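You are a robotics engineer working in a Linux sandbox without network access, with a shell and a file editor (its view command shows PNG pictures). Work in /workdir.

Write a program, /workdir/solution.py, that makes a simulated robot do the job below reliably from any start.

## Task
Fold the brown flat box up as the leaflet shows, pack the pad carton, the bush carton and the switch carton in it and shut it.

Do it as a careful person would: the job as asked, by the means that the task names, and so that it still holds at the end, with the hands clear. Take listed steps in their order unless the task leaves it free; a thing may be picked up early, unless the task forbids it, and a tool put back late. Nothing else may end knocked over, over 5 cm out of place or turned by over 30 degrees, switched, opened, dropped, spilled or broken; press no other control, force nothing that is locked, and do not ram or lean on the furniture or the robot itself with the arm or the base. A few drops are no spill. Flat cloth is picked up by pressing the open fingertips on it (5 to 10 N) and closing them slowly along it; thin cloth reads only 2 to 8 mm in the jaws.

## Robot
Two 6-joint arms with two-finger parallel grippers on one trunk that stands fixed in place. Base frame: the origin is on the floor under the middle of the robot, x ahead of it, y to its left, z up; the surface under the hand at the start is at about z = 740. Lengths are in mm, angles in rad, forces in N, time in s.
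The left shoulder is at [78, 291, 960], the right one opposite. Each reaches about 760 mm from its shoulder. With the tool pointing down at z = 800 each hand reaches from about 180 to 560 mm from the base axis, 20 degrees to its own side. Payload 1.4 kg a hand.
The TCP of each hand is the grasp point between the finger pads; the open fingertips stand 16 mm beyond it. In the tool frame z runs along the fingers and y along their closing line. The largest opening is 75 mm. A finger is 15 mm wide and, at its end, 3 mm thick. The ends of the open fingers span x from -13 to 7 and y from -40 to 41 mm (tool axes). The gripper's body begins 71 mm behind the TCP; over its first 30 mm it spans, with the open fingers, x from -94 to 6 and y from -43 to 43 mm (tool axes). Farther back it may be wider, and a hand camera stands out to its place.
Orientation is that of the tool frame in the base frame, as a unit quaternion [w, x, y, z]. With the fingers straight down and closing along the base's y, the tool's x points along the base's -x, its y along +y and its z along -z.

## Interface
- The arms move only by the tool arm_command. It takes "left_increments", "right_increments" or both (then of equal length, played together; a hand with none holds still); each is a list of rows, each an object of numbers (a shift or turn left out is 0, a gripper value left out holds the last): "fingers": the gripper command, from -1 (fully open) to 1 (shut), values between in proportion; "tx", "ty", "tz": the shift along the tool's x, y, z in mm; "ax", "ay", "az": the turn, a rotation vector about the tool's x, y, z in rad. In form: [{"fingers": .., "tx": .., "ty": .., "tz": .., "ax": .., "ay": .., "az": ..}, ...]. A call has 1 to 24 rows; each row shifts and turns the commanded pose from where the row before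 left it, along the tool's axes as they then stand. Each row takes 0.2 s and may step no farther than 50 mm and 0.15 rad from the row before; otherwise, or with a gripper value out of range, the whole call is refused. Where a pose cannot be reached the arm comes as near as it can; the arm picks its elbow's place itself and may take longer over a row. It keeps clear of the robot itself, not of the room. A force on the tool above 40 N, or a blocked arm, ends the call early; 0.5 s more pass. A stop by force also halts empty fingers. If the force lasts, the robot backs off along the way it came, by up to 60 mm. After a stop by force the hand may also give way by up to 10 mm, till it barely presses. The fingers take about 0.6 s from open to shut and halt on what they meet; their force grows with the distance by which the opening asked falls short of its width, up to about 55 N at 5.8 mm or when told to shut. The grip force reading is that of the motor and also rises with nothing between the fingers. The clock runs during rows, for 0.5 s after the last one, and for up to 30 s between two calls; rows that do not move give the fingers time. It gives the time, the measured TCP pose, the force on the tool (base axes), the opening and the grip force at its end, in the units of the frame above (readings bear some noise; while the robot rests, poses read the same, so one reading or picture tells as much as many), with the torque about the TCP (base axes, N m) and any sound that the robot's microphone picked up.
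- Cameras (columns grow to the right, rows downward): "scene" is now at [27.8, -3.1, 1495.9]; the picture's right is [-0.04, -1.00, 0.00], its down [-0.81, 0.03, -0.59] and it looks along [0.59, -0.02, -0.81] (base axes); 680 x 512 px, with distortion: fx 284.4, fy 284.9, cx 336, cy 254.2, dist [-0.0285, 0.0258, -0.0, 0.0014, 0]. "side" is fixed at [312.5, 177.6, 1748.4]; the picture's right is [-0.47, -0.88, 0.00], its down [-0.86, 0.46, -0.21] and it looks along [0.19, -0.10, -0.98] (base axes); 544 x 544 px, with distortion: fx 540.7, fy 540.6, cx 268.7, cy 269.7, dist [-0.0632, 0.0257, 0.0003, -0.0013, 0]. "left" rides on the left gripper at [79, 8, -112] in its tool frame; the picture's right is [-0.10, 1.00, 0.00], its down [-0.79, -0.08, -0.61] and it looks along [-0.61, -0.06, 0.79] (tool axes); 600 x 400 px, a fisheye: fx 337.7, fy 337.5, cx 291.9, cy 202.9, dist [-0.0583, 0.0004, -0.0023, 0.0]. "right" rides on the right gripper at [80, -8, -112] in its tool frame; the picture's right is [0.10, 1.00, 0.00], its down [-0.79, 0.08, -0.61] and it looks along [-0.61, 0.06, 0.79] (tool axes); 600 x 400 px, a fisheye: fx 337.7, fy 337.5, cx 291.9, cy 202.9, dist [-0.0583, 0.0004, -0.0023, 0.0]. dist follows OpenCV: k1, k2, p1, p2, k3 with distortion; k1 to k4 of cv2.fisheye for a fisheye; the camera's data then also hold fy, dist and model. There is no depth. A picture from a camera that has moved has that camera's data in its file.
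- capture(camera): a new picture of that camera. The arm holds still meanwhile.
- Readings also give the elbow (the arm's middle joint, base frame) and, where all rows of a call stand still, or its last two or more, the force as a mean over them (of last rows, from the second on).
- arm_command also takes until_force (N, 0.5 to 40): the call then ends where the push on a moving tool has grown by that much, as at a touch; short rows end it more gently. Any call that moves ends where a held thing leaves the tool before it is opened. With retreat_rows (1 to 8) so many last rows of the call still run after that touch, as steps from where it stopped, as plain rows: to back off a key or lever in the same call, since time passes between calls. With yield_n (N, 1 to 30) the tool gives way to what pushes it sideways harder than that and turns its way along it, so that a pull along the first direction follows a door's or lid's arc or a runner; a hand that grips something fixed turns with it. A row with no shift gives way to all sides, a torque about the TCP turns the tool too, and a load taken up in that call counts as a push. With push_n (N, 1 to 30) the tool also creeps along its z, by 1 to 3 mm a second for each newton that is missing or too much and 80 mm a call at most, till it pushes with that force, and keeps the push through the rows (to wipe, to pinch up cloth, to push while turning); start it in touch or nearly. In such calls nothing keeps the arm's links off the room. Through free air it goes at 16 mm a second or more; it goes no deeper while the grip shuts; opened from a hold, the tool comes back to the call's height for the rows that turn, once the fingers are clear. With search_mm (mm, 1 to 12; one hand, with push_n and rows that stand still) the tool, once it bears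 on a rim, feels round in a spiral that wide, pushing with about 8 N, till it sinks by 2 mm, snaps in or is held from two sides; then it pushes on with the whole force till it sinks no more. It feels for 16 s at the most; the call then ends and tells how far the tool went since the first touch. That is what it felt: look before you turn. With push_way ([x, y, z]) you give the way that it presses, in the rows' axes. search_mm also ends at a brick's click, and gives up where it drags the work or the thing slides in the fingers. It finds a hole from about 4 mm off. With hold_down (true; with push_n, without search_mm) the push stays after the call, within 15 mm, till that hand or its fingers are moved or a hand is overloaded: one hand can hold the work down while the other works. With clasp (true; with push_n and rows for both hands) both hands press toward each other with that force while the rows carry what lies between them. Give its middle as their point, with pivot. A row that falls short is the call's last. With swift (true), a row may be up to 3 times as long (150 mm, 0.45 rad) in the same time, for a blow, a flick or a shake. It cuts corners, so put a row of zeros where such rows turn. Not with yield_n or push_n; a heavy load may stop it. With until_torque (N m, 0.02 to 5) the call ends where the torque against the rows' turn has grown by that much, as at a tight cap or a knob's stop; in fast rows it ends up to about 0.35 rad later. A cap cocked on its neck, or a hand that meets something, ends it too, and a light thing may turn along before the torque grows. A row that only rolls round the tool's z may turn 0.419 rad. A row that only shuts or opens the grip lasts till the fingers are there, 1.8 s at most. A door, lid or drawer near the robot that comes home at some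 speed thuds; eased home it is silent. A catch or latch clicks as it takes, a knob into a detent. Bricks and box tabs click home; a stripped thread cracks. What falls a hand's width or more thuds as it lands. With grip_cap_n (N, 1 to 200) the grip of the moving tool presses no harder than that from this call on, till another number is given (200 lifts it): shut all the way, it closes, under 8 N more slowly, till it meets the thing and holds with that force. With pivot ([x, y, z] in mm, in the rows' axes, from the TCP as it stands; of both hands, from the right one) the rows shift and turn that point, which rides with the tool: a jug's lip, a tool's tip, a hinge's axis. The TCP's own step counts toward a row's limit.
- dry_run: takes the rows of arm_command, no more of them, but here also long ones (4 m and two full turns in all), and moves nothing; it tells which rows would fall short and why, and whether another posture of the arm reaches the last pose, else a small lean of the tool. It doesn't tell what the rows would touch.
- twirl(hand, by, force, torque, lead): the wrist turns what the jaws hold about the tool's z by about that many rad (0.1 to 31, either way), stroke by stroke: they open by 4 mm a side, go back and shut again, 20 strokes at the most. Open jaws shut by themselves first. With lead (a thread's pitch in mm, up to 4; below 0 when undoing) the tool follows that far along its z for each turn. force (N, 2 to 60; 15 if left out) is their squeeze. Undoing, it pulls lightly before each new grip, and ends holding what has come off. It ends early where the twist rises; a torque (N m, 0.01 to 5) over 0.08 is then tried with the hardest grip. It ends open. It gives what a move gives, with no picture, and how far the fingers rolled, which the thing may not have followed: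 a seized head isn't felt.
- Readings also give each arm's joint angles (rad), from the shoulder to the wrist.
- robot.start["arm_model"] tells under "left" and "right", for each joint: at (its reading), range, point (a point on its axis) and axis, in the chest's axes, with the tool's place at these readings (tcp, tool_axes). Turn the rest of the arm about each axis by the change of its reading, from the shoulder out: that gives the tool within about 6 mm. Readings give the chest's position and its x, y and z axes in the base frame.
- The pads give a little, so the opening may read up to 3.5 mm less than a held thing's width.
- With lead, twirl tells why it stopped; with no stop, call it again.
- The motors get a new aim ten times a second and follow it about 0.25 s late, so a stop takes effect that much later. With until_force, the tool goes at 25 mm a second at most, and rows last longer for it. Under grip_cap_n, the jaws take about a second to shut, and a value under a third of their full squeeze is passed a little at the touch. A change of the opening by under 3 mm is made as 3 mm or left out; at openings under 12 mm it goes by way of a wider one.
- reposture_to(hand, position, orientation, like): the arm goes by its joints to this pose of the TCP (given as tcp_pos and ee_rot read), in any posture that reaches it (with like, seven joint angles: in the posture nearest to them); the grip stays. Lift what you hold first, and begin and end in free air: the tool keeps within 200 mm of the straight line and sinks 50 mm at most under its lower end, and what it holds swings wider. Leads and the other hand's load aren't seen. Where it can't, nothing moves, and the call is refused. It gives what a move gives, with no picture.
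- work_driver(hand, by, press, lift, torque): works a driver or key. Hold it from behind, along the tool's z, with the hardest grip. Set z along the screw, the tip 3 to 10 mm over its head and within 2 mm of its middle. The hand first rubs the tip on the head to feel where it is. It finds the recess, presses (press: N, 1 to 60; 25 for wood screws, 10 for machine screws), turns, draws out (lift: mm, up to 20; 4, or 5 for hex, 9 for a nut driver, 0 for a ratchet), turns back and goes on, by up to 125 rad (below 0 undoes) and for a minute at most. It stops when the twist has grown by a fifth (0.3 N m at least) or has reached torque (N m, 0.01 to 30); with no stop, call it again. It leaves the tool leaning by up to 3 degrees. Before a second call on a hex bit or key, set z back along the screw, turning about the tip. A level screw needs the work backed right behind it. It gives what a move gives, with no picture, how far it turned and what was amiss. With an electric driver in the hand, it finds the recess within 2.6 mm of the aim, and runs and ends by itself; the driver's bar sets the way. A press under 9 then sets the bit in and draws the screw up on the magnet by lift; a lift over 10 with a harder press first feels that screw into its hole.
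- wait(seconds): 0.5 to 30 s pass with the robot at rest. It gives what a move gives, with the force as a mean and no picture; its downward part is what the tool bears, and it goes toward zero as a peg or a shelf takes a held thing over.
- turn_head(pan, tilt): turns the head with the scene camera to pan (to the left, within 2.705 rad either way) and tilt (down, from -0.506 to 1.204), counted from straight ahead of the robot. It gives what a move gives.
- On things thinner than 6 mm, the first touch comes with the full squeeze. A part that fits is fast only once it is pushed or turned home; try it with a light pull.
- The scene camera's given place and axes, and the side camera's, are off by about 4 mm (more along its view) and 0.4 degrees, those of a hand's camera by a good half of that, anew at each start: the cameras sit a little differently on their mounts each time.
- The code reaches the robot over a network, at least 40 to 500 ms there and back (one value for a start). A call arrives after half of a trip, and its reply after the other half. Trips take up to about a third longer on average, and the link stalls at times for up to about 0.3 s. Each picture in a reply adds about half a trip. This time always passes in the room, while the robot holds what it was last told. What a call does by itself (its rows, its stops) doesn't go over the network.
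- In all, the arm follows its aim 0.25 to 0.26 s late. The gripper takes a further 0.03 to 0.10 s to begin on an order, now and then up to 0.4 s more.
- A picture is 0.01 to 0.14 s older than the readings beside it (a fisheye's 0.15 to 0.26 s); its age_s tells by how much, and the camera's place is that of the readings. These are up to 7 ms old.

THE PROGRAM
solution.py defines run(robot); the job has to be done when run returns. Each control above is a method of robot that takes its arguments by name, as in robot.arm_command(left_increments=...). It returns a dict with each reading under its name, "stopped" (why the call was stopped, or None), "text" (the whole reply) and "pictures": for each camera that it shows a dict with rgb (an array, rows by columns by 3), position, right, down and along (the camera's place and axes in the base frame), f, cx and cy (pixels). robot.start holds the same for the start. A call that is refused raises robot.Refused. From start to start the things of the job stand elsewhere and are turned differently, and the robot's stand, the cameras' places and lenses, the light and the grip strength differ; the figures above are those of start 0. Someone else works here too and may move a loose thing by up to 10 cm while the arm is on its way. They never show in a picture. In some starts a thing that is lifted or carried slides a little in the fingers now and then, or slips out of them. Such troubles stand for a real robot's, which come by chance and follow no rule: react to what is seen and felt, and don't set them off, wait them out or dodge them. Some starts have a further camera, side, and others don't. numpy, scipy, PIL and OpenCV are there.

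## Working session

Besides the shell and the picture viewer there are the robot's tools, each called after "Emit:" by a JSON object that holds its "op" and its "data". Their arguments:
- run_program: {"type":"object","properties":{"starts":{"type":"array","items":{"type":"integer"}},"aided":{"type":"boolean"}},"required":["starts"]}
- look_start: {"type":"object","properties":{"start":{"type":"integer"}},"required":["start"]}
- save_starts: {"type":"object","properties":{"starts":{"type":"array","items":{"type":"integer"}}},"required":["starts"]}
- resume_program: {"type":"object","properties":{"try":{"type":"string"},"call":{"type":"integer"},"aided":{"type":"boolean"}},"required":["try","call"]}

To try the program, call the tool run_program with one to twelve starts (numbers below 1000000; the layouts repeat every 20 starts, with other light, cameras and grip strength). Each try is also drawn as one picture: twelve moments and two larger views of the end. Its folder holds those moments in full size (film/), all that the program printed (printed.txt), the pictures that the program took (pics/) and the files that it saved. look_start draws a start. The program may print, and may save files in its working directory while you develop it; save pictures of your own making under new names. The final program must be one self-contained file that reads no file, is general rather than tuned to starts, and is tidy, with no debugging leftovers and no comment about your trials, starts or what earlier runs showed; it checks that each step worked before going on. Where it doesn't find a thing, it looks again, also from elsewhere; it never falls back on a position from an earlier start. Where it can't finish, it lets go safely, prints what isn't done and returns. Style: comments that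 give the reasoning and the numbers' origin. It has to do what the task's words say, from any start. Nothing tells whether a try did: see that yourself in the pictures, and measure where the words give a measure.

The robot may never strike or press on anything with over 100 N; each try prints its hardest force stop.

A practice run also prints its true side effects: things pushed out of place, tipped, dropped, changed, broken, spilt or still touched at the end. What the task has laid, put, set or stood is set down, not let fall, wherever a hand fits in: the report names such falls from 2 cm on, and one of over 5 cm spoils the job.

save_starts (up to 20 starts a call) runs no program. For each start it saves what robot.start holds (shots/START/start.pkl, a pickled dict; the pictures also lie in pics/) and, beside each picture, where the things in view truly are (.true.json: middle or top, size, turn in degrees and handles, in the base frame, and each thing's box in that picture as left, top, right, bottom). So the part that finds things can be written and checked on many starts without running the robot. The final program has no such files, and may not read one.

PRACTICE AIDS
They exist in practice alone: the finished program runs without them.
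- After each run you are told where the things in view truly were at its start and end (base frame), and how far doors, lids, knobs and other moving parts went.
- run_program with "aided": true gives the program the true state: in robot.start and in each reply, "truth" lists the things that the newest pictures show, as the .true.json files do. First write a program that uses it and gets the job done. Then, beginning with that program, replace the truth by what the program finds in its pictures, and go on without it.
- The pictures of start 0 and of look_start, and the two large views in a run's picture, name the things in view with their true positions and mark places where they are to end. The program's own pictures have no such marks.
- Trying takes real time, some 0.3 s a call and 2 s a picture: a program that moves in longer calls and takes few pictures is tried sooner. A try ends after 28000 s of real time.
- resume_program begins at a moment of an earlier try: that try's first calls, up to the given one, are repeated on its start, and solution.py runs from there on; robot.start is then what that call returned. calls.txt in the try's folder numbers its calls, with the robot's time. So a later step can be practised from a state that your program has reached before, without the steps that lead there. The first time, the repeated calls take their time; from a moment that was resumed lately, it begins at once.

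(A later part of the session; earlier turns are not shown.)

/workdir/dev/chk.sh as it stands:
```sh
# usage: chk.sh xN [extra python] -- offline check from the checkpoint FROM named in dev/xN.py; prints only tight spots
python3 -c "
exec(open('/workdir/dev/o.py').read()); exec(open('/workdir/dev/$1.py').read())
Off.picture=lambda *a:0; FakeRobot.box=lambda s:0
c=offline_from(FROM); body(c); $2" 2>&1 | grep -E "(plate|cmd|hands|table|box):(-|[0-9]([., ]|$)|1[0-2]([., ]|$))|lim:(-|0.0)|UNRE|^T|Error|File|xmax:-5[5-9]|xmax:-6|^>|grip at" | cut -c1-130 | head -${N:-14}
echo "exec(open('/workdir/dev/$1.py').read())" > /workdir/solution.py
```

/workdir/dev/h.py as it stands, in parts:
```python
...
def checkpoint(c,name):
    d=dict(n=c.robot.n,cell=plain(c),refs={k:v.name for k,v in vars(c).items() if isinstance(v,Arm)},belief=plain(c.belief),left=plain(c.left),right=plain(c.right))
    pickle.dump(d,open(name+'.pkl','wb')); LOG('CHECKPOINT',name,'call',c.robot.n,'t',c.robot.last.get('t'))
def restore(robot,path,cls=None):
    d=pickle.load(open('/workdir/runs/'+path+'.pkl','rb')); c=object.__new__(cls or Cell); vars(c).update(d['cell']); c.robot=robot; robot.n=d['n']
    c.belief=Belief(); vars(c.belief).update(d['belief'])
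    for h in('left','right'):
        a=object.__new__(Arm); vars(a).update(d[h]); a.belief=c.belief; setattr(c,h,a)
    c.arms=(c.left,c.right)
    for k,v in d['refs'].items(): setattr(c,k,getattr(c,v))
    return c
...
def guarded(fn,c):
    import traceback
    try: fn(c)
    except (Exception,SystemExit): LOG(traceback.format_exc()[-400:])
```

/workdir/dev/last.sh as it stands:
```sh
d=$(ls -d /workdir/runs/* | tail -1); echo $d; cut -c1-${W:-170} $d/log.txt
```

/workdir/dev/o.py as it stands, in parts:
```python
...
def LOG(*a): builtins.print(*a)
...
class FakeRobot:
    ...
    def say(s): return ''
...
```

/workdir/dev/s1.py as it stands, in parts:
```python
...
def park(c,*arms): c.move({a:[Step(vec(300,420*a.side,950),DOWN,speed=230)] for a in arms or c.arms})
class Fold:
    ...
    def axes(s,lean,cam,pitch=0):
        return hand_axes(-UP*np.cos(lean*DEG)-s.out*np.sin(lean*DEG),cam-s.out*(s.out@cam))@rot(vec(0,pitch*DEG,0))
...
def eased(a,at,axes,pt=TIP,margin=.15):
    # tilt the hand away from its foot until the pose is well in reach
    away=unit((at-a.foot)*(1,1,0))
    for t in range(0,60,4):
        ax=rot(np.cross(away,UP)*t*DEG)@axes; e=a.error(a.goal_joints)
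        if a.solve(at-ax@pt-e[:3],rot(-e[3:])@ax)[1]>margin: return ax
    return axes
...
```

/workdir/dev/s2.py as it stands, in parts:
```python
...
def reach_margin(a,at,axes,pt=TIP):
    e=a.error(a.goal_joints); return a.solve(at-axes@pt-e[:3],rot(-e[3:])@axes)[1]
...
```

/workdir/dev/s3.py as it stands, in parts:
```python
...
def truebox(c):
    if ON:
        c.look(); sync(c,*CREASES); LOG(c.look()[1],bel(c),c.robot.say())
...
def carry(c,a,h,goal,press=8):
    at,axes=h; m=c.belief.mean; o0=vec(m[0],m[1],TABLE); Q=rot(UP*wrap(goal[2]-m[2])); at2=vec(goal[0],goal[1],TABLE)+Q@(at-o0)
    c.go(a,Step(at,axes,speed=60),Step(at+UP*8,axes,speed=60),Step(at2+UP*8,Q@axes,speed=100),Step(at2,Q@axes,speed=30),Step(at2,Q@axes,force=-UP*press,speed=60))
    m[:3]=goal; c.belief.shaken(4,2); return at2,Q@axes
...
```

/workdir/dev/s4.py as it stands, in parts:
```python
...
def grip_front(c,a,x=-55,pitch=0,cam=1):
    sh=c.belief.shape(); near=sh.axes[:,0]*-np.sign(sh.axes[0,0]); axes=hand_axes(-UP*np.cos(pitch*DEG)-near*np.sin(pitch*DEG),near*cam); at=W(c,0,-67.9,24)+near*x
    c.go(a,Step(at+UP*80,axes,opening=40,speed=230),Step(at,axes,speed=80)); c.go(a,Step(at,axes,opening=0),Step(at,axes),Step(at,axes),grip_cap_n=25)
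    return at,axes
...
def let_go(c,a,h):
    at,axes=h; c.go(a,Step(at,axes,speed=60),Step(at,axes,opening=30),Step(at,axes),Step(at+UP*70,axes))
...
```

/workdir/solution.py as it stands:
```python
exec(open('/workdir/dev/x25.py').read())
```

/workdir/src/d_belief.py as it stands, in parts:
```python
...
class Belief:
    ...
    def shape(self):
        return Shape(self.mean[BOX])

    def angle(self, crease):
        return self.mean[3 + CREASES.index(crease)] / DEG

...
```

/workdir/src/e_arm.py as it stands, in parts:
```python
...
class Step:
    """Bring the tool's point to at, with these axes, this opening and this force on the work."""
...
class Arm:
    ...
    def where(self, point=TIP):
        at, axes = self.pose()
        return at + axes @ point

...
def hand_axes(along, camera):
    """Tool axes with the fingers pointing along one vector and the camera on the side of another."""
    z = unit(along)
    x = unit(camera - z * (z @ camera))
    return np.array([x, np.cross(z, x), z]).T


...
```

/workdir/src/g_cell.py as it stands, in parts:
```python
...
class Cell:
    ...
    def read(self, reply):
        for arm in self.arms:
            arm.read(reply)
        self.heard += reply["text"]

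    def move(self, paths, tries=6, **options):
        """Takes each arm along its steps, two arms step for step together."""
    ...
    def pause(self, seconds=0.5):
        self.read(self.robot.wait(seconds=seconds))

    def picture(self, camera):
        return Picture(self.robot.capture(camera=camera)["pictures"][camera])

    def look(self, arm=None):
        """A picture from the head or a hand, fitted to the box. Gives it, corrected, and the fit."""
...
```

Emit:
{"op": "resume_program", "data": {"try": "075_start13", "call": 251, "aided": true}}

```text
start 13: the program ran to its end; ended at 617 s after 63 calls; force stops 0; side effects: kit box lid is still touched; kit box flap is still touched; picture: runs/076_start13/film.png
truly, at the start (base frame, mm): brown flat box middle [374.0, 34.0, 741.0], turned 172.0 degrees; pad carton middle [377.0, 341.0, 748.0], turned -11.0 degrees; brown flat box inside top [374.0, 32.0, 743.0], turned 172.0 degrees; bush carton middle [601.0, -307.0, 750.0], turned 54.0 degrees; switch carton middle [410.0, -372.0, 751.0], turned -56.0 degrees; brown flat box lid flap middle [335.0, -240.0, 741.0], turned to 0.0 degrees (shut 90.0, open 0.0); brown flat box lid middle [348.0, -153.0, 741.0], turned to -0.0 degrees (shut 90.0, open 0.0); brown flat box right side middle [248.0, 52.0, 741.0], turned to 0.0 degrees (shut 90.0, open 0.0); brown flat box right lid wing middle [232.0, -140.0, 741.0], turned to 0.0 degrees (shut 90.0, open 0.0); brown flat box right front ear middle [262.0, 148.0, 741.0], turned to -0.0 degrees (shut 90.0, open 0.0); brown flat box left lid wing middle [462.0, -173.0, 741.0], turned to 0.0 degrees (shut 90.0, open 0.0); brown flat box right back ear middle [235.0, -44.0, 741.0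], turned to 0.0 degrees (shut 90.0, open 0.0); brown flat box back wall middle [360.0, -62.0, 741.0], turned to -0.0 degrees (shut 90.0, open 0.0); brown flat box front wall middle [388.0, 130.0, 741.0], turned to -0.0 degrees (shut 90.0, open 0.0); brown flat box wall top middle [392.0, 159.0, 741.0], turned to -0.0 degrees (shut 90.0, open 0.0); brown flat box inner wall middle [396.0, 187.0, 741.0], turned to -0.0 degrees (shut 90.0, open 0.0)
truly, at the end (base frame, mm): brown flat box middle [368.0, 272.0, 752.0], turned -180.0 degrees; pad carton middle [375.0, 362.0, 748.0], turned 1.0 degrees; brown flat box inside top [368.0, 270.0, 753.0], turned -180.0 degrees; bush carton middle [601.0, -307.0, 750.0], turned 54.0 degrees; switch carton middle [410.0, -372.0, 751.0], turned -56.0 degrees; brown flat box lid flap middle [369.0, 174.0, 911.0], turned to 73.2 degrees (shut 90.0, open 0.0); brown flat box lid middle [369.0, 156.0, 838.0], turned to 56.7 degrees (shut 90.0, open 0.0); brown flat box right lid wing middle [272.0, 174.0, 841.0], turned to 90.6 degrees (shut 90.0, open 0.0); brown flat box left lid wing middle [465.0, 176.0, 841.0], turned to 91.6 degrees (shut 90.0, open 0.0); brown flat box back wall middle [369.0, 179.0, 758.0], turned to 37.9 degrees (shut 90.0, open 0.0); brown flat box right back ear middle [296.0, 202.0, 770.0], turned to 91.5 degrees (shut 90.0, open 0.0); brown flat box left back ear middle [441.0, 202.0, 770.0], turned to 90.0 degrees (shut 90.0, open 0.0); brown flat box right side middle [267.0, 268.0, 777.0], turned to 90.6 degrees (shut 90.0, open 0.0); brown flat box wall top middle [367.0, 335.0, 810.0], turned to 81.3 degrees (shut 90.0, open 0.0); brown flat box left side middle [469.0, 270.0, 777.0], turned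 to 90.5 degrees (shut 90.0, open 0.0); brown flat box inner wall middle [367.0, 333.0, 785.0], turned to 97.8 degrees (shut 90.0, open 0.0)
truly, parts that move: brown flat box lid flap turns from 90 (shut) to 0 (open) degrees: 0 at the start, -20 to 126.4 on the way, 73.2 at the end; brown flat box lid turns from 90 (shut) to 0 (open) degrees: -0 at the start, -2 to 91.1 on the way, 56.7 at the end; brown flat box right side turns from 90 (shut) to 0 (open) degrees: 0 at the start, 0 to 90.7 on the way, 90.6 at the end; brown flat box right lid wing turns from 90 (shut) to 0 (open) degrees: 0 at the start, -0.4 to 157.2 on the way, 90.6 at the end; brown flat box right front ear turns from 90 (shut) to 0 (open) degrees: -0 at the start, -0 to -0 on the way, -0 at the end; brown flat box left lid wing turns from 90 (shut) to 0 (open) degrees: 0 at the start, -0.3 to 157.7 on the way, 91.6 at the end; brown flat box right back ear turns from 90 (shut) to 0 (open) degrees: 0 at the start, 0 to 91.6 on the way, 91.5 at the end; brown flat box back wall turns from 90 (shut) to 0 (open) degrees: -0 at the start, -3.8 to 90.5 on the way, 37.9 at the end
```

```bash
cd /workdir && W=200 sh dev/last.sh
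```

```text
/workdir/runs/076_start13
  turn ('wing', 1) from 0 grip at 0.44025876345493253 -1 0
   grip [ 1.5 -0.4 -2.9] op 2.0 F [0.1 0.7 0.5] #254 box [388, 98, 742] 159.0 t0 front=90 top=81 inner=99 back=35 lid=34 s+=91 s-=90 e++=92 e-+=90
   top [ 1.6  5.9 -4. ] op 2.5 F [ 0.6  2.2 -2.3] #256 box [387, 101, 742] 157.0 t1 back=33 flap=-20 w+=157
   back [ 1.1 -2.4 -3.5] op 30.0 F [ 0.9 -1.  -1.5] #258 box [387, 98, 742] 159.0 t1 flap=-9 w+=91
  turn ('wing', -1) from -0 grip at -0.33684575604400085 -1 0
   grip [-0.4 -1.6 -2.1] op 2.0 F [0.5 0.4 1.5] #262 box [383, 99, 741] 146.0 t0 
   top [ 0.8 -0.4 -1.3] op 2.8 F [ 1.4  2.6 -1.5] #264 box [383, 98, 742] 147.0 t0 flap=-20 w-=157
   back [-0.6 -0.8 -1.5] op 30.0 F [-0.9 -1.  -0. ] #266 box [382, 98, 742] 147.0 t0 back=35 flap=-9 w-=92
   at [ 0.1 -0.6  0.2] op 2.2 F [0. 0. 1.] #271 box [394, -1, 741] -162.0 t0 flap=3
   top [-5.6  2.6 -6.4] op 2.0 F [-4.  3. -0.] #273 back=13 lid=19 flap=126
   rest [-1.9 -1.9 -4.1] op 30.0 F [ 2. -1. -1.] #276 box [395, -2, 742] -162.0 t0 back=25 lid=25 flap=70
(151, 295) belief [366.3 116.7 180.3] front=89 top=81 inner=98 back=27 lid=24 flap=70 s+=91 w+=91 e++=92 e+-=90 s-=90 w-=93 e-+=90 e--=90 #282 box [369, 116, 741] 180.0 t0 
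CHECKPOINT flap call 282 t None
   up [-0.1 -0.5 -2.7] op 70.0 F [3. 2. 1.]  #285 box [367, 159, 741] -180.0 t0 back=41 lid=36
   over [ 0.7 -0.9 -4. ] op 70.0 F [2. 3. 0.]  #287 box [366, 210, 741] -179.0 t0 back=44 lid=41
   140 [ 0.5 -0.6 -3.9] op 70.0 F [1. 3. 0.]  #289 box [366, 219, 741] -179.0 t0 back=48 lid=48
   150 [ 1.2 -1.1 -1.3] op 70.0 F [0. 0. 2.]  #291 lid=58 flap=78
   fence [ 3.9 -1.5 -0.7] op 70.0 F [ 2. -0.  3.] [-0.5 -3.5 -1.4] #294 back=52
   flap [12.1 -2.5  2.8] op 50.7 F [-0.  1.  2.] [-15.1  -2.3   2.4] #296 box [366, 220, 741] -179.0 t0 back=50 lid=56 flap=89
   in [13.  -1.3  4.3] op 37.5 F [ 1. -1.  5.] [-15.2  -2.3   2.5] #298 box [367, 220, 741] -179.0 t0 back=42 lid=73 flap=92
   free [9.9 2.  2.8] op 39.2 F [ 1. -2.  1.] [-10.4  -3.    1.5] #300 box [366, 256, 741] -178.0 t0 back=31 lid=64 flap=97
   down [9.7 2.  3.2] op 41.2 F [ 1. -1.  4.] [-10.4  -2.9   1.5] #302 box [367, 263, 750] -179.0 t7 back=22 lid=77 flap=94
   home [8.8 2.4 2.4] op 41.2 F [-1. -2. 10.] [-10.6  -2.9   1.6] #304 box [367, 268, 759] -180.0 t14 back=14 lid=91 flap=102
   press [8.7 2.4 1.9] op 41.2 F [ 1.  1. 14.] [-10.6  -2.8   1.6] #306 flap=116
   off [8.4 1.5 1.2] op 41.2 F [ 0. -1.  7.] [  5.3  -6.  -10. ] #309 flap=110
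   away [ 2.2 -1.7 -3.6] op 40.6 F [ 0. -0. -0.] [ 2.7 -5.2 -9.2] #311 box [367, 272, 752] -180.0 t6 back=38 lid=57 flap=73
(0, 199) belief [366.3 116.7 180.3] front=89 top=81 inner=98 back=38 lid=57 flap=73 s+=91 w+=91 e++=92 e+-=90 s-=90 w-=92 e-+=90 e--=90 #314 box [368, 272, 752] -180.0 t6 
```

```bash
cd /workdir
cat >> dev/s4.py <<'EOF'
def pack(c,name,slot):
    c.picture('scene'); t=c.robot.T[name] if ON else TT[name]; at=vec(*t['centre'][:2],TABLE+4); a=c.left if at[1]>0 else c.right; w=t['size'][1]; LOG(name,t['size'],t['yaw'])
    best=None; long=rot(UP*t['yaw']*DEG)[:,0]; sh=c.belief.shape(); to=W(c,slot,8,7.5)
    for s in(1,-1):
      for s2 in(1,-1):
        for p in(0,10,-10,20,-20,30,-30):
          for ln in(0,10,-10,20,-20):
            A=hand_axes(-UP,long*s)@rot(vec(0,p*DEG,0)); A=rot(long*ln*DEG)@A; B=hand_axes(-UP,sh.axes[:,1]*s2)@rot(vec(0,p*DEG,0)); cost=abs(p)+2*abs(ln)
            if (best is None or cost<best[0]) and min(reach_margin(a,at,A),reach_margin(a,to,B))>.15: best=cost,A,B,p,ln
    _,A,B,p,ln=best; LOG('  ',p,ln)
    up=lambda at,A,h,**k:Step(at+UP*h,eased(a,at+UP*h,A),**k)
    c.go(a,up(at,A,110,opening=min(75,w+30),speed=230),up(at,A,30),Step(at,A,speed=60)); c.go(a,Step(at,A,opening=0),Step(at,A),Step(at,A),Step(at,A),grip_cap_n=20); LOG('   op',a.opening)
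    c.go(a,up(at,A,30,speed=80),up(at,A,100),up(to,B,100,speed=200),up(to,B,55),Step(to+UP*6,B,speed=80),Step(to,B,force=-UP*1,speed=20))
    c.go(a,Step(to,B,opening=w+10),Step(to,B),Step(to,B),up(to,B,55,speed=80),up(to,B,110)); park(c,a)
    if ON: c.picture('scene'); LOG('  ',c.robot.T[name]['centre'],c.robot.T[name]['yaw'],to,c.robot.say())
def shut(c,L,R):
    f=Fold(c,0,71.5,(0,1),.5); cam=vec(-1,0,0); be0=c.belief.angle('back'); la0=be0+c.belief.angle('lid')
    def S(la,s,lean,op,be=None,F=0,Fu=0,gap=0,speed=100):
        be=np.interp(la,(la0,150),(be0,76)) if be is None else be; axes=f.axes(lean,cam); n=f.tan(la)
        return Step(f.hinge+51*f.rad(be)+s*f.rad(la)-(3+gap)*n,axes,vec(0,-np.sign(axes[:,1]@f.out)*op/2,15),op,F*n-Fu*f.out,speed)
    def V(la,be=87,s=60,z=38,**k):
        st=S(la,s,30,60,be,**k); d=f.hinge+z*f.rad(be)-1.5*f.tan(be)-st.at
        return S(la,s,np.arctan2(-d[2],d@f.out)/DEG,np.linalg.norm(d),be,**k)
    B=lambda y,z,lean,F=0,Fz=0,speed=60:Step(W(c,0,y,z),f.axes(-lean,cam),TIP,0,F*f.out+Fz*UP,speed)
    def go(n,r,l=None):
        c.move({R:r,L:l if isinstance(l,list) else [l]*len(r)} if l else {R:r})
        if ON: c.picture('scene'); LOG('  ',n,((R.where(R.step.point)-R.step.at)@f.M)[::2],'op %.1f'%R.opening,'F',(R.felt@f.M)[::2].round(),'L',((L.where()-L.step.at)@f.M)[::2],(L.felt@f.M)[::2].round(),c.robot.say())
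    s0=S(la0,112,58,0,gap=22); up=Step(s0.at+UP*60+f.out*70,f.axes(40,cam),speed=230,opening=0)
    go('at',[up,s0],[B(-110,100,30,speed=230),B(-76,25,38)])
    go('up',[S(la,112,np.interp(la,(50,100),(58,25)),0,F=.4) for la in np.linspace(la0,100,4)],B(-75,25,38,.5))
    go('over',[S(115,95,22,20,F=.8),S(130,80,22,45,F=1.3)],B(-75,25,38,1))
    go('145',[S(145,65,26,72,F=2)],B(-75,25,38,1))
    go('V',[V(152,F=2.3,Fu=1,speed=40)],B(-75,25,38,2))
    go('to flap',[V(152,F=2.3)]*3,[B(-84,40,30),B(-90,66,20),B(-82,66,20)])
    go('flap',[V(152,F=1.5,Fu=1.5),V(152,F=2,Fu=2.5)],[B(-70,66,20,1.2),B(-59,66,20,2.5)])
    go('in',[V(158,F=3,Fu=2.5,speed=20),V(163,F=4,Fu=2.5,speed=20)],[B(-59,60,20,2.5),B(-59,58,20,2.5)])
    go('in2',[V(168,F=5,Fu=2.5,speed=20)],B(-60,58,20,2.5))
    go('free',[V(169,F=4,Fu=1,speed=20)]*2,[B(-75,60,20),B(-85,100,20)])
    go('home',[V(175,90,F=5,Fu=1,speed=20),V(180,90,F=8,Fu=1,speed=20)])
    go('press',[V(180,90,F=8,Fu=1)]*3,[B(-52,75,15),B(-52,54,15,speed=30),B(-52,54,15,Fz=-10)]); c.pause(5)
    go('off',[S(180,60,30,75,90),S(180,60,30,75,90,gap=80)])
    c.go(L,B(-52,54,15),B(-52,64,15,speed=10),B(-52,150,15)); truebox(c); c.pause(20); truebox(c)
TT={'pad carton':dict(centre=[377,341],yaw=-11,size=[74,54,17]),'bush carton':dict(centre=[601,-307],yaw=54,size=[60,32,20]),'switch carton':dict(centre=[410,-372],yaw=-56,size=[64,30,22])}
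EOF
cat > dev/x26.py <<'EOF'
exec(open('/workdir/dev/s4.py').read())
def body(c):
    L,R=c.arms; let_go(c,L,carry(c,L,grip_front(c,L),vec(368,0,np.pi))); park(c,L); c.look()
    pack(c,'pad carton',0); pack(c,'bush carton',-58); pack(c,'switch carton',58)
    if ON: truebox(c); checkpoint(c,'packed')
    shut(c,L,R)
FROM='076_start13/flap'
def run(robot):
    c=restore(Spy(robot),FROM); guarded(body,c)
EOF
N=30 sh dev/chk.sh x26
```

```text
   0 grip_front box:8.3,mid-,s-
   1 grip_front box:-1.5,mid-,top
   2 carry box:-1.5,mid-,top
   3 let_go box:-0.5,mid+,top
   8 pack lim:0.28,l box:11.0,mid-,e++
   10 pack xmax:-662
   11 pack xmax:-654
   12 pack lim:0.28,r box:-3.6,cam,w- xmax:-647
   13 pack lim:0.25,r box:-3.6,cam,w-
   17 pack box:12.0,tail-,top
   18 pack box:10.9,tail-,top
   20 shut lim:0.26,r box:11.4,mid-,front
   21 shut box:-1.4,mid-,flap
   22 shut box:10.4,mid-,front
   23 shut box:-3.3,body,w-
   24 shut box:-11.3,body,w-
   25 shut box:-11.3,body,w-
   26 shut box:-11.3,body,w-
   27 shut hands:57.6,body,mid+ box:-9.8,body,w-
   28 shut hands:55.5,body,mid+ box:-6.3,tail-,w-
   29 shut box:-6.5,tail-,w-
   30 shut box:-2.5,tail-,w-
   31 shut lead:-40,l hands:32.5,body,tail+ cmd:49 box:2.7,tail-,w-
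   32 shut hands:39.4,body,tip+ box:-11.1,body,w-
```

Emit:
{"op": "resume_program", "data": {"try": "076_start13", "call": 282, "aided": true}}

```text
start 13: the program ran to its end; ended at 710 s after 64 calls; force stops 0; side effects: none; picture: runs/077_start13/film.png
truly, at the start (base frame, mm): brown flat box middle [374.0, 34.0, 741.0], turned 172.0 degrees; pad carton middle [377.0, 341.0, 748.0], turned -11.0 degrees; brown flat box inside top [374.0, 32.0, 743.0], turned 172.0 degrees; bush carton middle [601.0, -307.0, 750.0], turned 54.0 degrees; switch carton middle [410.0, -372.0, 751.0], turned -56.0 degrees; brown flat box lid flap middle [335.0, -240.0, 741.0], turned to 0.0 degrees (shut 90.0, open 0.0); brown flat box lid middle [348.0, -153.0, 741.0], turned to -0.0 degrees (shut 90.0, open 0.0); brown flat box right side middle [248.0, 52.0, 741.0], turned to 0.0 degrees (shut 90.0, open 0.0); brown flat box right lid wing middle [232.0, -140.0, 741.0], turned to 0.0 degrees (shut 90.0, open 0.0); brown flat box right front ear middle [262.0, 148.0, 741.0], turned to -0.0 degrees (shut 90.0, open 0.0); brown flat box left lid wing middle [462.0, -173.0, 741.0], turned to 0.0 degrees (shut 90.0, open 0.0); brown flat box right back ear middle [235.0, -44.0, 741.0], turned to 0.0 degrees (shut 90.0, open 0.0); brown flat box back wall middle [360.0, -62.0, 741.0], turned to -0.0 degrees (shut 90.0, open 0.0); brown flat box front wall middle [388.0, 130.0, 741.0], turned to -0.0 degrees (shut 90.0, open 0.0); brown flat box wall top middle [392.0, 159.0, 741.0], turned to -0.0 degrees (shut 90.0, open 0.0); brown flat box inner wall middle [396.0, 187.0, 741.0], turned to -0.0 degrees (shut 90.0, open 0.0)
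truly, at the end (base frame, mm): brown flat box middle [263.0, 289.0, 741.0], turned 179.0 degrees; pad carton middle [263.0, 271.0, 751.0], turned -92.0 degrees; brown flat box inside top [263.0, 287.0, 743.0], turned 179.0 degrees; bush carton middle [328.0, 275.0, 753.0], turned 91.0 degrees; switch carton middle [307.0, -26.0, 751.0], turned 90.0 degrees; brown flat box left lid wing middle [355.0, 122.0, 813.0], turned to 94.0 degrees (shut 90.0, open 0.0); brown flat box lid flap middle [258.0, 70.0, 856.0], turned to 73.5 degrees (shut 90.0, open 0.0); brown flat box lid middle [259.0, 115.0, 796.0], turned to 21.3 degrees (shut 90.0, open 0.0); brown flat box left back ear middle [334.0, 219.0, 767.0], turned to 89.7 degrees (shut 90.0, open 0.0); brown flat box back wall middle [261.0, 192.0, 749.0], turned to 16.0 degrees (shut 90.0, open 0.0); brown flat box right lid wing middle [163.0, 126.0, 813.0], turned to 90.6 degrees (shut 90.0, open 0.0); brown flat box left side middle [364.0, 287.0, 767.0], turned to 90.4 degrees (shut 90.0, open 0.0); brown flat box right back ear middle [189.0, 223.0, 767.0], turned to 91.5 degrees (shut 90.0, open 0.0); brown flat box left front ear middle [336.0, 356.0, 767.0], turned to 89.6 degrees (shut 90.0, open 0.0); leaflet middle [709.0, -21.0, 873.0], turned -74.0 degrees; brown flat box wall top middle [264.0, 357.0, 793.0], turned to 81.5 degrees (shut 90.0, open 0.0)
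truly, parts that move: brown flat box lid flap turns from 90 (shut) to 0 (open) degrees: 0 at the start, -20 to 126.4 on the way, 73.5 at the end; brown flat box lid turns from 90 (shut) to 0 (open) degrees: -0 at the start, -0 to 37.3 on the way, 21.3 at the end; brown flat box right side turns from 90 (shut) to 0 (open) degrees: 0 at the start, 0 to 90.7 on the way, 90.6 at the end; brown flat box right lid wing turns from 90 (shut) to 0 (open) degrees: 0 at the start, -0.4 to 157.2 on the way, 90.6 at the end; brown flat box right front ear turns from 90 (shut) to 0 (open) degrees: -0 at the start, -0 to -0 on the way, -0 at the end; brown flat box left lid wing turns from 90 (shut) to 0 (open) degrees: 0 at the start, -0.3 to 157.7 on the way, 94 at the end; brown flat box right back ear turns from 90 (shut) to 0 (open) degrees: 0 at the start, 0 to 91.6 on the way, 91.5 at the end; brown flat box back wall turns from 90 (shut) to 0 (open) degrees: -0 at the start, -0 to 36.1 on the way, 16 at the end
```

```bash
cd /workdir && W=200 sh dev/last.sh
```

```text
/workdir/runs/077_start13
pad carton [74.0, 54.0, 17.0] -11.0
   0 0
   op 53.8
   [366.0, -16.0, 751.0] -90.0 [367.9 -10.7 747.5] #296 box [369, -5, 741] -180.0 t0 front=90 top=81 inner=98 back=25 lid=25 flap=70 w+=91 w-=92 e++=92 e-+=90
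bush carton [60.0, 32.0, 20.0] 54.0
   -10 -10
   op 33.6
   [421.0, -14.0, 753.0] 87.0 [425.9 -10.2 747.5] #303 box [360, -5, 741] 174.0 t0 back=21 lid=23 flap=61 w-=94
switch carton [64.0, 30.0, 22.0] -56.0
   0 0
   op 29.4
   [307.0, -26.0, 751.0] 90.0 [309.9 -11.1 747.5] #311 box [263, 288, 741] 179.0 t0 back=16 lid=20 s+=91 s-=90
(0, 300) belief [367.8  -2.7 180.4] front=90 top=82 inner=98 back=16 lid=20 flap=70 s+=91 w+=91 e++=92 e+-=90 s-=90 w-=94 e-+=90 e--=90 #313 
CHECKPOINT packed call 313 t None
   at [5.6 4. ] op 0.0 F [-0.  0.] L [ 2.9 -1.2] [0. 0.] #315 flap=74
   up [-0.3 -0.7] op 0.0 F [ 1. -0.] L [ 4.6 -1.4] [-0. -1.] #317 
   over [-2.2 -2.7] op 45.1 F [0. 2.] L [ 6.4 -0.1] [-0.  0.] #319 
   145 [ 2.8 -6.9] op 72.0 F [-0.  1.] L [ 6.5 -0.1] [-0.  0.] #321 
   V [ 2.6 -8.4] op 68.0 F [0. 1.] L [10.2  1.7] [-1. -0.] #323 
   to flap [  5.4 -11.8] op 68.0 F [0. 1.] L [ 3.1 -1.2] [-2. -0.] #325 
   flap [-0.8 -8.7] op 68.0 F [1. 1.] L [15.5  6.1] [-1.  1.] #327 
   in [-1.7 -9.7] op 68.0 F [1. 0.] L [16.   4.9] [-1.  1.] #329 
   in2 [  0.3 -13.8] op 65.0 F [1. 0.] L [15.8  5.3] [-0.  0.] #331 
   free [  4.6 -14.5] op 65.0 F [0. 2.] L [ 2.6 -2.1] [ 2. -1.] #333 
   home [ 16.  -27.4] op 65.0 F [1. 1.] L [ 2.6 -2. ] [ 0. -2.] #335 
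   press [ 15.9 -27.4] op 65.0 F [-0.  0.] L [-13.7 -25.3] [-1.  0.] #337 box [262, 289, 741] 179.0 t0 
   off [ 4.5 -8.6] op 75.0 F [ 1. -1.] L [-13.6 -25.5] [-0.  1.] #340 box [261, 289, 741] 179.0 t0 
(0, 288) belief [367.8  -2.7 180.4] front=90 top=82 inner=98 back=16 lid=21 flap=74 s+=91 w+=91 e++=92 e+-=90 s-=90 w-=94 e-+=90 e--=90 #343 box [263, 289, 741] 179.0 t0 
(0, 295) belief [367.8  -2.7 180.4] front=90 top=82 inner=98 back=16 lid=21 flap=74 s+=91 w+=91 e++=92 e+-=90 s-=90 w-=94 e-+=90 e--=90 #346 
```

```bash
cd /workdir && python3 - <<'EOF'
s=open('dev/s4.py').read()
s=s.replace("to=W(c,slot,8,7.5)","to=W(c,slot,0,7.5)").replace("up(at,A,110,opening","up(at,A,200,opening").replace("up(at,A,100),up(to,B,100,speed=200)","up(at,A,200),up(to,B,200,speed=200)").replace("up(to,B,110))","up(to,B,200))")
s=s.replace("cost=abs(p)+2*abs(ln)","cost=abs(p)+2*abs(ln)+40*max(0,-B[:,2]@sh.axes[:,1])")
open('dev/s4.py','w').write(s)
EOF
N=30 sh dev/chk.sh x26 | grep pack
```

```text
   10 pack xmax:-662
   11 pack xmax:-654
   12 pack lim:0.15,r box:0.7,cam,w- xmax:-647
   13 pack lim:0.15,r box:-2.5,mid-,s-
   17 pack lim:0.08,r box:9.5,tail-,top
   18 pack lim:0.2,r box:8.3,tail-,top
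```

Emit:
{"op": "resume_program", "data": {"try": "076_start13", "call": 282, "aided": true}}

```text
start 13: the program ran to its end; ended at 716 s after 65 calls; force stops 0; side effects: kit box flap is still touched; picture: runs/078_start13/film.png
truly, at the start (base frame, mm): brown flat box middle [374.0, 34.0, 741.0], turned 172.0 degrees; pad carton middle [377.0, 341.0, 748.0], turned -11.0 degrees; brown flat box inside top [374.0, 32.0, 743.0], turned 172.0 degrees; bush carton middle [601.0, -307.0, 750.0], turned 54.0 degrees; switch carton middle [410.0, -372.0, 751.0], turned -56.0 degrees; brown flat box lid flap middle [335.0, -240.0, 741.0], turned to 0.0 degrees (shut 90.0, open 0.0); brown flat box lid middle [348.0, -153.0, 741.0], turned to -0.0 degrees (shut 90.0, open 0.0); brown flat box right side middle [248.0, 52.0, 741.0], turned to 0.0 degrees (shut 90.0, open 0.0); brown flat box right lid wing middle [232.0, -140.0, 741.0], turned to 0.0 degrees (shut 90.0, open 0.0); brown flat box right front ear middle [262.0, 148.0, 741.0], turned to -0.0 degrees (shut 90.0, open 0.0); brown flat box left lid wing middle [462.0, -173.0, 741.0], turned to 0.0 degrees (shut 90.0, open 0.0); brown flat box right back ear middle [235.0, -44.0, 741.0], turned to 0.0 degrees (shut 90.0, open 0.0); brown flat box back wall middle [360.0, -62.0, 741.0], turned to -0.0 degrees (shut 90.0, open 0.0); brown flat box front wall middle [388.0, 130.0, 741.0], turned to -0.0 degrees (shut 90.0, open 0.0); brown flat box wall top middle [392.0, 159.0, 741.0], turned to -0.0 degrees (shut 90.0, open 0.0); brown flat box inner wall middle [396.0, 187.0, 741.0], turned to -0.0 degrees (shut 90.0, open 0.0)
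truly, at the end (base frame, mm): brown flat box middle [369.0, -8.0, 741.0], turned -179.0 degrees; pad carton middle [364.0, -10.0, 751.0], turned -91.0 degrees; brown flat box inside top [369.0, -10.0, 743.0], turned -179.0 degrees; bush carton middle [417.0, 5.0, 753.0], turned 91.0 degrees; switch carton middle [305.0, -20.0, 754.0], turned 91.0 degrees; brown flat box lid flap middle [368.0, 40.0, 881.0], turned to -4.5 degrees (shut 90.0, open 0.0); brown flat box lid middle [369.0, -31.0, 830.0], turned to 62.8 degrees (shut 90.0, open 0.0); brown flat box back wall middle [370.0, -83.0, 767.0], turned to 82.8 degrees (shut 90.0, open 0.0); brown flat box wall top middle [368.0, 60.0, 793.0], turned to 81.5 degrees (shut 90.0, open 0.0); brown flat box right lid wing middle [272.0, -19.0, 816.0], turned to 91.6 degrees (shut 90.0, open 0.0); brown flat box left lid wing middle [465.0, -17.0, 816.0], turned to 91.5 degrees (shut 90.0, open 0.0); brown flat box right back ear middle [297.0, -78.0, 766.0], turned to 89.5 degrees (shut 90.0, open 0.0); brown flat box left back ear middle [442.0, -76.0, 766.0], turned to 89.3 degrees (shut 90.0, open 0.0); brown flat box inner wall middle [368.0, 56.0, 768.0], turned to 97.6 degrees (shut 90.0, open 0.0); brown flat box front wall middle [368.0, 63.0, 767.0], turned to 89.5 degrees (shut 90.0, open 0.0); brown flat box right side middle [268.0, -9.0, 767.0], turned to 91.5 degrees (shut 90.0, open 0.0)
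truly, parts that move: brown flat box lid flap turns from 90 (shut) to 0 (open) degrees: 0 at the start, -55.3 to 108.7 on the way, -4.5 at the end; brown flat box lid turns from 90 (shut) to 0 (open) degrees: -0 at the start, -0 to 94.2 on the way, 62.8 at the end; brown flat box right side turns from 90 (shut) to 0 (open) degrees: 0 at the start, 0 to 91.5 on the way, 91.5 at the end; brown flat box right lid wing turns from 90 (shut) to 0 (open) degrees: 0 at the start, 0 to 92.3 on the way, 91.6 at the end; brown flat box right front ear turns from 90 (shut) to 0 (open) degrees: -0 at the start, -0 to -0 on the way, -0 at the end; brown flat box left lid wing turns from 90 (shut) to 0 (open) degrees: 0 at the start, 0 to 91.9 on the way, 91.5 at the end; brown flat box right back ear turns from 90 (shut) to 0 (open) degrees: 0 at the start, 0 to 97.7 on the way, 89.5 at the end; brown flat box back wall turns from 90 (shut) to 0 (open) degrees: -0 at the start, -0 to 90.5 on the way, 82.8 at the end
```

```bash
cd /workdir && W=200 sh dev/last.sh
```

```text
/workdir/runs/078_start13
pad carton [74.0, 54.0, 17.0] -11.0
   0 0
   op 53.8
   [367.0, -8.0, 751.0] -90.0 [367.8  -3.2 747.5] #296 box [369, -6, 741] -180.0 t0 front=90 top=81 inner=98 back=25 lid=25 flap=70 w+=91 w-=92 e++=92 e-+=90
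bush carton [60.0, 32.0, 20.0] 54.0
   -10 -10
   op 33.6
   [417.0, 6.0, 753.0] 91.0 [425.8  -2.7 747.5] #304 
switch carton [64.0, 30.0, 22.0] -56.0
   0 0
   op 29.4
   [304.0, -18.0, 754.0] 90.0 [309.8  -3.7 747.5] #312 
(133, 251) belief [367.7  -4.  180.6] front=90 top=81 inner=98 back=25 lid=26 flap=70 s+=91 w+=91 e++=92 e+-=90 s-=91 w-=92 e-+=90 e--=90 #314 
CHECKPOINT packed call 314 t None
   at [3.3 2.4] op 0.0 F [0. 1.] L [ 3.3 -1.6] [-0.  1.] #316 box [368, -10, 741] -180.0 t0 s+=91 s-=90
   up [-0.1  1.8] op 0.0 F [1. 1.] L [ 4.6 -0.7] [-1.  1.] #318 box [369, -9, 741] -180.0 t0 back=56 lid=43
   over [-0.9 14.7] op 44.8 F [ 3. 11.] L [ 5.  -0.3] [-1.  1.] #320 box [368, -8, 741] -180.0 t0 back=67 lid=58
   145 [-7.6 27.5] op 72.2 F [2. 9.] L [ 5.1 -0.3] [-1.  0.] #322 back=75 e++=96 e-+=94
   V [-10.9  22.8] op 67.8 F [0. 8.] L [5.5 0.1] [-2.  0.] #324 box [369, -9, 741] -180.0 t0 back=89 lid=69 w+=92 e-+=91
   to flap [-10.7  22.5] op 67.5 F [-1. 10.] L [ 1.9 -2.5] [0. 1.] #326 
   flap [-12.7  23.8] op 67.8 F [ 3. 11.] L [ 4.6 -0.7] [-3.  1.] #328 box [369, -8, 741] -180.0 t0 lid=63 flap=106
   in [-14.7  24.9] op 67.8 F [ 2. 12.] L [ 5.2 -0.8] [-3. -0.] #330 lid=66 flap=108
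   in2 [-14.8  24.7] op 64.4 F [ 3. 14.] L [ 5.9 -0.7] [-2.  0.] #332 
   free [-12.7  22.2] op 64.4 F [-0.  9.] L [ 1.2 -2.6] [-1. -2.] #334 box [369, -8, 741] -179.0 t0 back=86 lid=79 flap=73 e++=92
   home [-12.4  21.4] op 64.1 F [-0. 16.] L [ 1.1 -2.7] [ 1. -1.] #336 lid=84 flap=58
   press [-13.3  19.2] op 64.1 F [-2. 14.] L [1.9 1.6] [-1. 12.] #338 lid=92 flap=-28 e++=90
   off [ 0.3 -4.9] op 75.0 F [ 1. -0.] L [ 1.6 -2.9] [ 0. 10.] #341 box [369, -9, 741] -179.0 t0 lid=94 flap=-55
(63, 102) belief [367.3  -4.9 180.6] front=89 top=82 inner=98 back=82 lid=64 flap=-5 s+=92 w+=92 e++=90 e+-=90 s-=91 w-=92 e-+=89 e--=90 #344 box [369, -8, 741] -179.0 t0 back=83 lid=63 flap=-4
(68, 101) belief [367.   -5.8 180.6] front=89 top=82 inner=98 back=82 lid=63 flap=-4 s+=92 w+=92 e++=90 e+-=90 s-=91 w-=92 e-+=89 e--=90 #347 
```

```bash
cd /workdir && python3 - <<'EOF'
s=open('dev/s4.py').read()
i=s.index("    s0=S(la0,112,58"); j=s.index("    go('to flap'")
s=s[:i]+"""    s0=S(la0,27,60,0,gap=22); up=Step(s0.at+UP*110+f.out*150,f.axes(35,cam),speed=230,opening=0); low=Step(s0.at+UP*20+f.out*70,s0.axes)
    go('at',[up,low,s0],[B(-110,150,10,speed=230),B(-110,100,30,speed=230),B(-76,25,38)])
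    go('up',[S(la0,27,60,0,be0),S(70,27,52,0,40,F=.8),S(88,27,42,0,55,F=1.2)],B(-75,25,38,1))
    go('over',[S(106,25,36,0,70,F=1.8),S(120,23,34,40,82,F=2.3)],B(-75,25,38,2))
    go('130',[S(130,23,34,60,90,F=2.7)],B(-75,25,38,2))
    go('147',[S(140,30,34,75,90,F=3),S(147,42,34,75,89,F=2.7)],B(-75,25,38,2))
    go('V',[V(152,F=2.3,Fu=1,speed=40)],B(-75,25,38,2))
"""+s[j:]
s=s.replace("def V(la,be=87,s=60,z=38","def V(la,be=87,s=52,z=36")
open('dev/s4.py','w').write(s)
EOF
cat > dev/x27.py <<'EOF'
exec(open('/workdir/dev/s4.py').read())
def body(c):
    L,R=c.arms; shut(c,L,R)
FROM='078_start13/packed'
def run(robot):
    c=restore(Spy(robot),FROM); guarded(body,c)
EOF
N=30 sh dev/chk.sh x27 | grep -vE "^ +[0-9]+ shut (box:[^ ]*)$"
```

```text
   0 shut lim:0.27,r box:9.5,body,lid
   12 shut lead:-41,l hands:42.6,body,mid+ box:-2.1,tail-,w-
   13 shut hands:39.2,body,tip+ box:-10.7,body,w-
```

Emit:
{"op": "resume_program", "data": {"try": "078_start13", "call": 314, "aided": true}}

```text
start 13: the program ran to its end; ended at 717 s after 35 calls; force stops 0; side effects: kit box lid is still touched; picture: runs/079_start13/film.png
truly, at the start (base frame, mm): brown flat box middle [374.0, 34.0, 741.0], turned 172.0 degrees; pad carton middle [377.0, 341.0, 748.0], turned -11.0 degrees; brown flat box inside top [374.0, 32.0, 743.0], turned 172.0 degrees; bush carton middle [601.0, -307.0, 750.0], turned 54.0 degrees; switch carton middle [410.0, -372.0, 751.0], turned -56.0 degrees; brown flat box lid flap middle [335.0, -240.0, 741.0], turned to 0.0 degrees (shut 90.0, open 0.0); brown flat box lid middle [348.0, -153.0, 741.0], turned to -0.0 degrees (shut 90.0, open 0.0); brown flat box right side middle [248.0, 52.0, 741.0], turned to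 0.0 degrees (shut 90.0, open 0.0); brown flat box right lid wing middle [232.0, -140.0, 741.0], turned to 0.0 degrees (shut 90.0, open 0.0); brown flat box right front ear middle [262.0, 148.0, 741.0], turned to -0.0 degrees (shut 90.0, open 0.0); brown flat box left lid wing middle [462.0, -173.0, 741.0], turned to 0.0 degrees (shut 90.0, open 0.0); brown flat box right back ear middle [235.0, -44.0, 741.0], turned to 0.0 degrees (shut 90.0, open 0.0); brown flat box back wall middle [360.0, -62.0, 741.0], turned to -0.0 degrees (shut 90.0, open 0.0); brown flat box front wall middle [388.0, 130.0, 741.0], turned to -0.0 degrees (shut 90.0, open 0.0); brown flat box wall top middle [392.0, 159.0, 741.0], turned to -0.0 degrees (shut 90.0, open 0.0); brown flat box inner wall middle [396.0, 187.0, 741.0], turned to -0.0 degrees (shut 90.0, open 0.0)
truly, at the end (base frame, mm): brown flat box middle [371.0, -11.0, 741.0], turned 180.0 degrees; pad carton middle [366.0, -14.0, 751.0], turned -92.0 degrees; brown flat box inside top [371.0, -13.0, 743.0], turned 180.0 degrees; bush carton middle [420.0, 1.0, 753.0], turned 90.0 degrees; switch carton middle [306.0, -22.0, 754.0], turned 90.0 degrees; brown flat box lid middle [371.0, -47.0, 840.0], turned to 54.6 degrees (shut 90.0, open 0.0); brown flat box lid flap middle [371.0, 18.0, 879.0], turned to 72.5 degrees (shut 90.0, open 0.0); brown flat box back wall middle [370.0, -88.0, 767.0], turned to 78.9 degrees (shut 90.0, open 0.0); brown flat box right lid wing middle [274.0, -30.0, 829.0], turned to 90.6 degrees (shut 90.0, open 0.0); brown flat box wall top middle [371.0, 58.0, 793.0], turned to 81.7 degrees (shut 90.0, open 0.0); brown flat box left lid wing middle [467.0, -31.0, 829.0], turned to 91.6 degrees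 (shut 90.0, open 0.0); brown flat box right back ear middle [298.0, -77.0, 767.0], turned to 92.5 degrees (shut 90.0, open 0.0); brown flat box left back ear middle [443.0, -80.0, 767.0], turned to 90.4 degrees (shut 90.0, open 0.0); brown flat box inner wall middle [371.0, 54.0, 768.0], turned to 97.4 degrees (shut 90.0, open 0.0); brown flat box front wall middle [371.0, 61.0, 767.0], turned to 89.5 degrees (shut 90.0, open 0.0); brown flat box right side middle [270.0, -10.0, 767.0], turned to 90.5 degrees (shut 90.0, open 0.0)
truly, parts that move: brown flat box lid flap turns from 90 (shut) to 0 (open) degrees: 0 at the start, 0 to 122 on the way, 72.5 at the end; brown flat box lid turns from 90 (shut) to 0 (open) degrees: -0 at the start, -0 to 74.6 on the way, 54.6 at the end; brown flat box right side turns from 90 (shut) to 0 (open) degrees: 0 at the start, 0 to 90.6 on the way, 90.5 at the end; brown flat box right lid wing turns from 90 (shut) to 0 (open) degrees: 0 at the start, 0 to 90.6 on the way, 90.6 at the end; brown flat box right front ear turns from 90 (shut) to 0 (open) degrees: -0 at the start, -0 to -0 on the way, -0 at the end; brown flat box left lid wing turns from 90 (shut) to 0 (open) degrees: 0 at the start, 0 to 91.6 on the way, 91.6 at the end; brown flat box right back ear turns from 90 (shut) to 0 (open) degrees: 0 at the start, 0 to 92.5 on the way, 92.5 at the end; brown flat box back wall turns from 90 (shut) to 0 (open) degrees: -0 at the start, -0 to 90.5 on the way, 78.9 at the end
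```

```bash
cd /workdir && W=200 sh dev/last.sh
```

```text
/workdir/runs/079_start13
   at [ 5.4 -0.7] op 0.0 F [ 1. -1.] L [ 2.6 -0.5] [-0.  1.] #316 box [369, -6, 741] -180.0 t0 front=90 top=81 inner=98 back=25 lid=26 flap=70 s-=90 w+=91 w-=92 e++=92 e-+=90
   up [ 1.3 -0.8] op 0.0 F [ 1. -2.] L [5.  0.7] [-1. -1.] #318 box [369, -8, 741] -180.0 t0 back=54 lid=35
   over [-1.9  2.2] op 40.0 F [2. 4.] L [5.5 2.1] [-2.  1.] #320 box [369, -9, 741] -180.0 t0 back=77 lid=52
   130 [-2.4  2.4] op 60.2 F [2. 4.] L [5.6 2.2] [-1.  1.] #322 box [370, -9, 741] -180.0 t0 back=81 lid=59
   147 [ 4.  -5.4] op 75.0 F [3. 2.] L [5.6 2.2] [-2.  1.] #324 back=90
   V [ 5.7 -6.1] op 61.9 F [2. 1.] L [5.6 2.2] [-3.  2.] #326 lid=62 s+=91
   to flap [ 5.9 -6.5] op 61.9 F [1. 3.] L [ 3.5 -3.7] [-0. -0.] #328 
   flap [ 1.2 -1.8] op 61.9 F [3. 4.] L [5.  1.7] [-6. -1.] #330 box [370, -1, 741] 179.0 t0 lid=54 flap=106
   in [-3.4  5.1] op 58.8 F [3. 6.] L [ 5.6 -1. ] [-2. -1.] #332 box [370, 6, 741] -180.0 t0 lid=59 flap=120
   in2 [-3.8  9.1] op 58.8 F [ 6. 10.] L [ 5.4 -1.3] [-2. -3.] #334 box [370, 8, 741] -180.0 t0 
   free [-4.6  9. ] op 59.1 F [ 4. 10.] L [-11.9 -11.7] [-2. -4.] #336 box [370, 9, 741] -180.0 t0 lid=60 flap=48
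   home [-2.3 18.5] op 56.0 F [ 5. 15.] L [-16.7 -13.1] [-5. -2.] #338 lid=64 flap=36
   press [ 0.8 13.6] op 56.3 F [ 3. 14.] L [-26.1   0.6] [-7. 16.] #340 box [370, 6, 741] -179.0 t0 back=87 lid=75 flap=87
   off [ 4.2 -7.2] op 75.0 F [-0. -1.] L [-25.8   0.7] [-5. 17.] #343 back=74 lid=54 flap=73
(63, 95) belief [367.7  -5.4 180.5] front=90 top=82 inner=97 back=78 lid=54 flap=73 s+=90 w+=91 e++=92 e+-=90 s-=91 w-=92 e-+=90 e--=90 #346 box [371, -11, 741] 180.0 t0 back=79
(58, 97) belief [367.8  -6.7 180.5] front=90 top=82 inner=97 back=78 lid=54 flap=73 s+=90 w+=91 e++=92 e+-=90 s-=91 w-=92 e-+=90 e--=90 #349 
```

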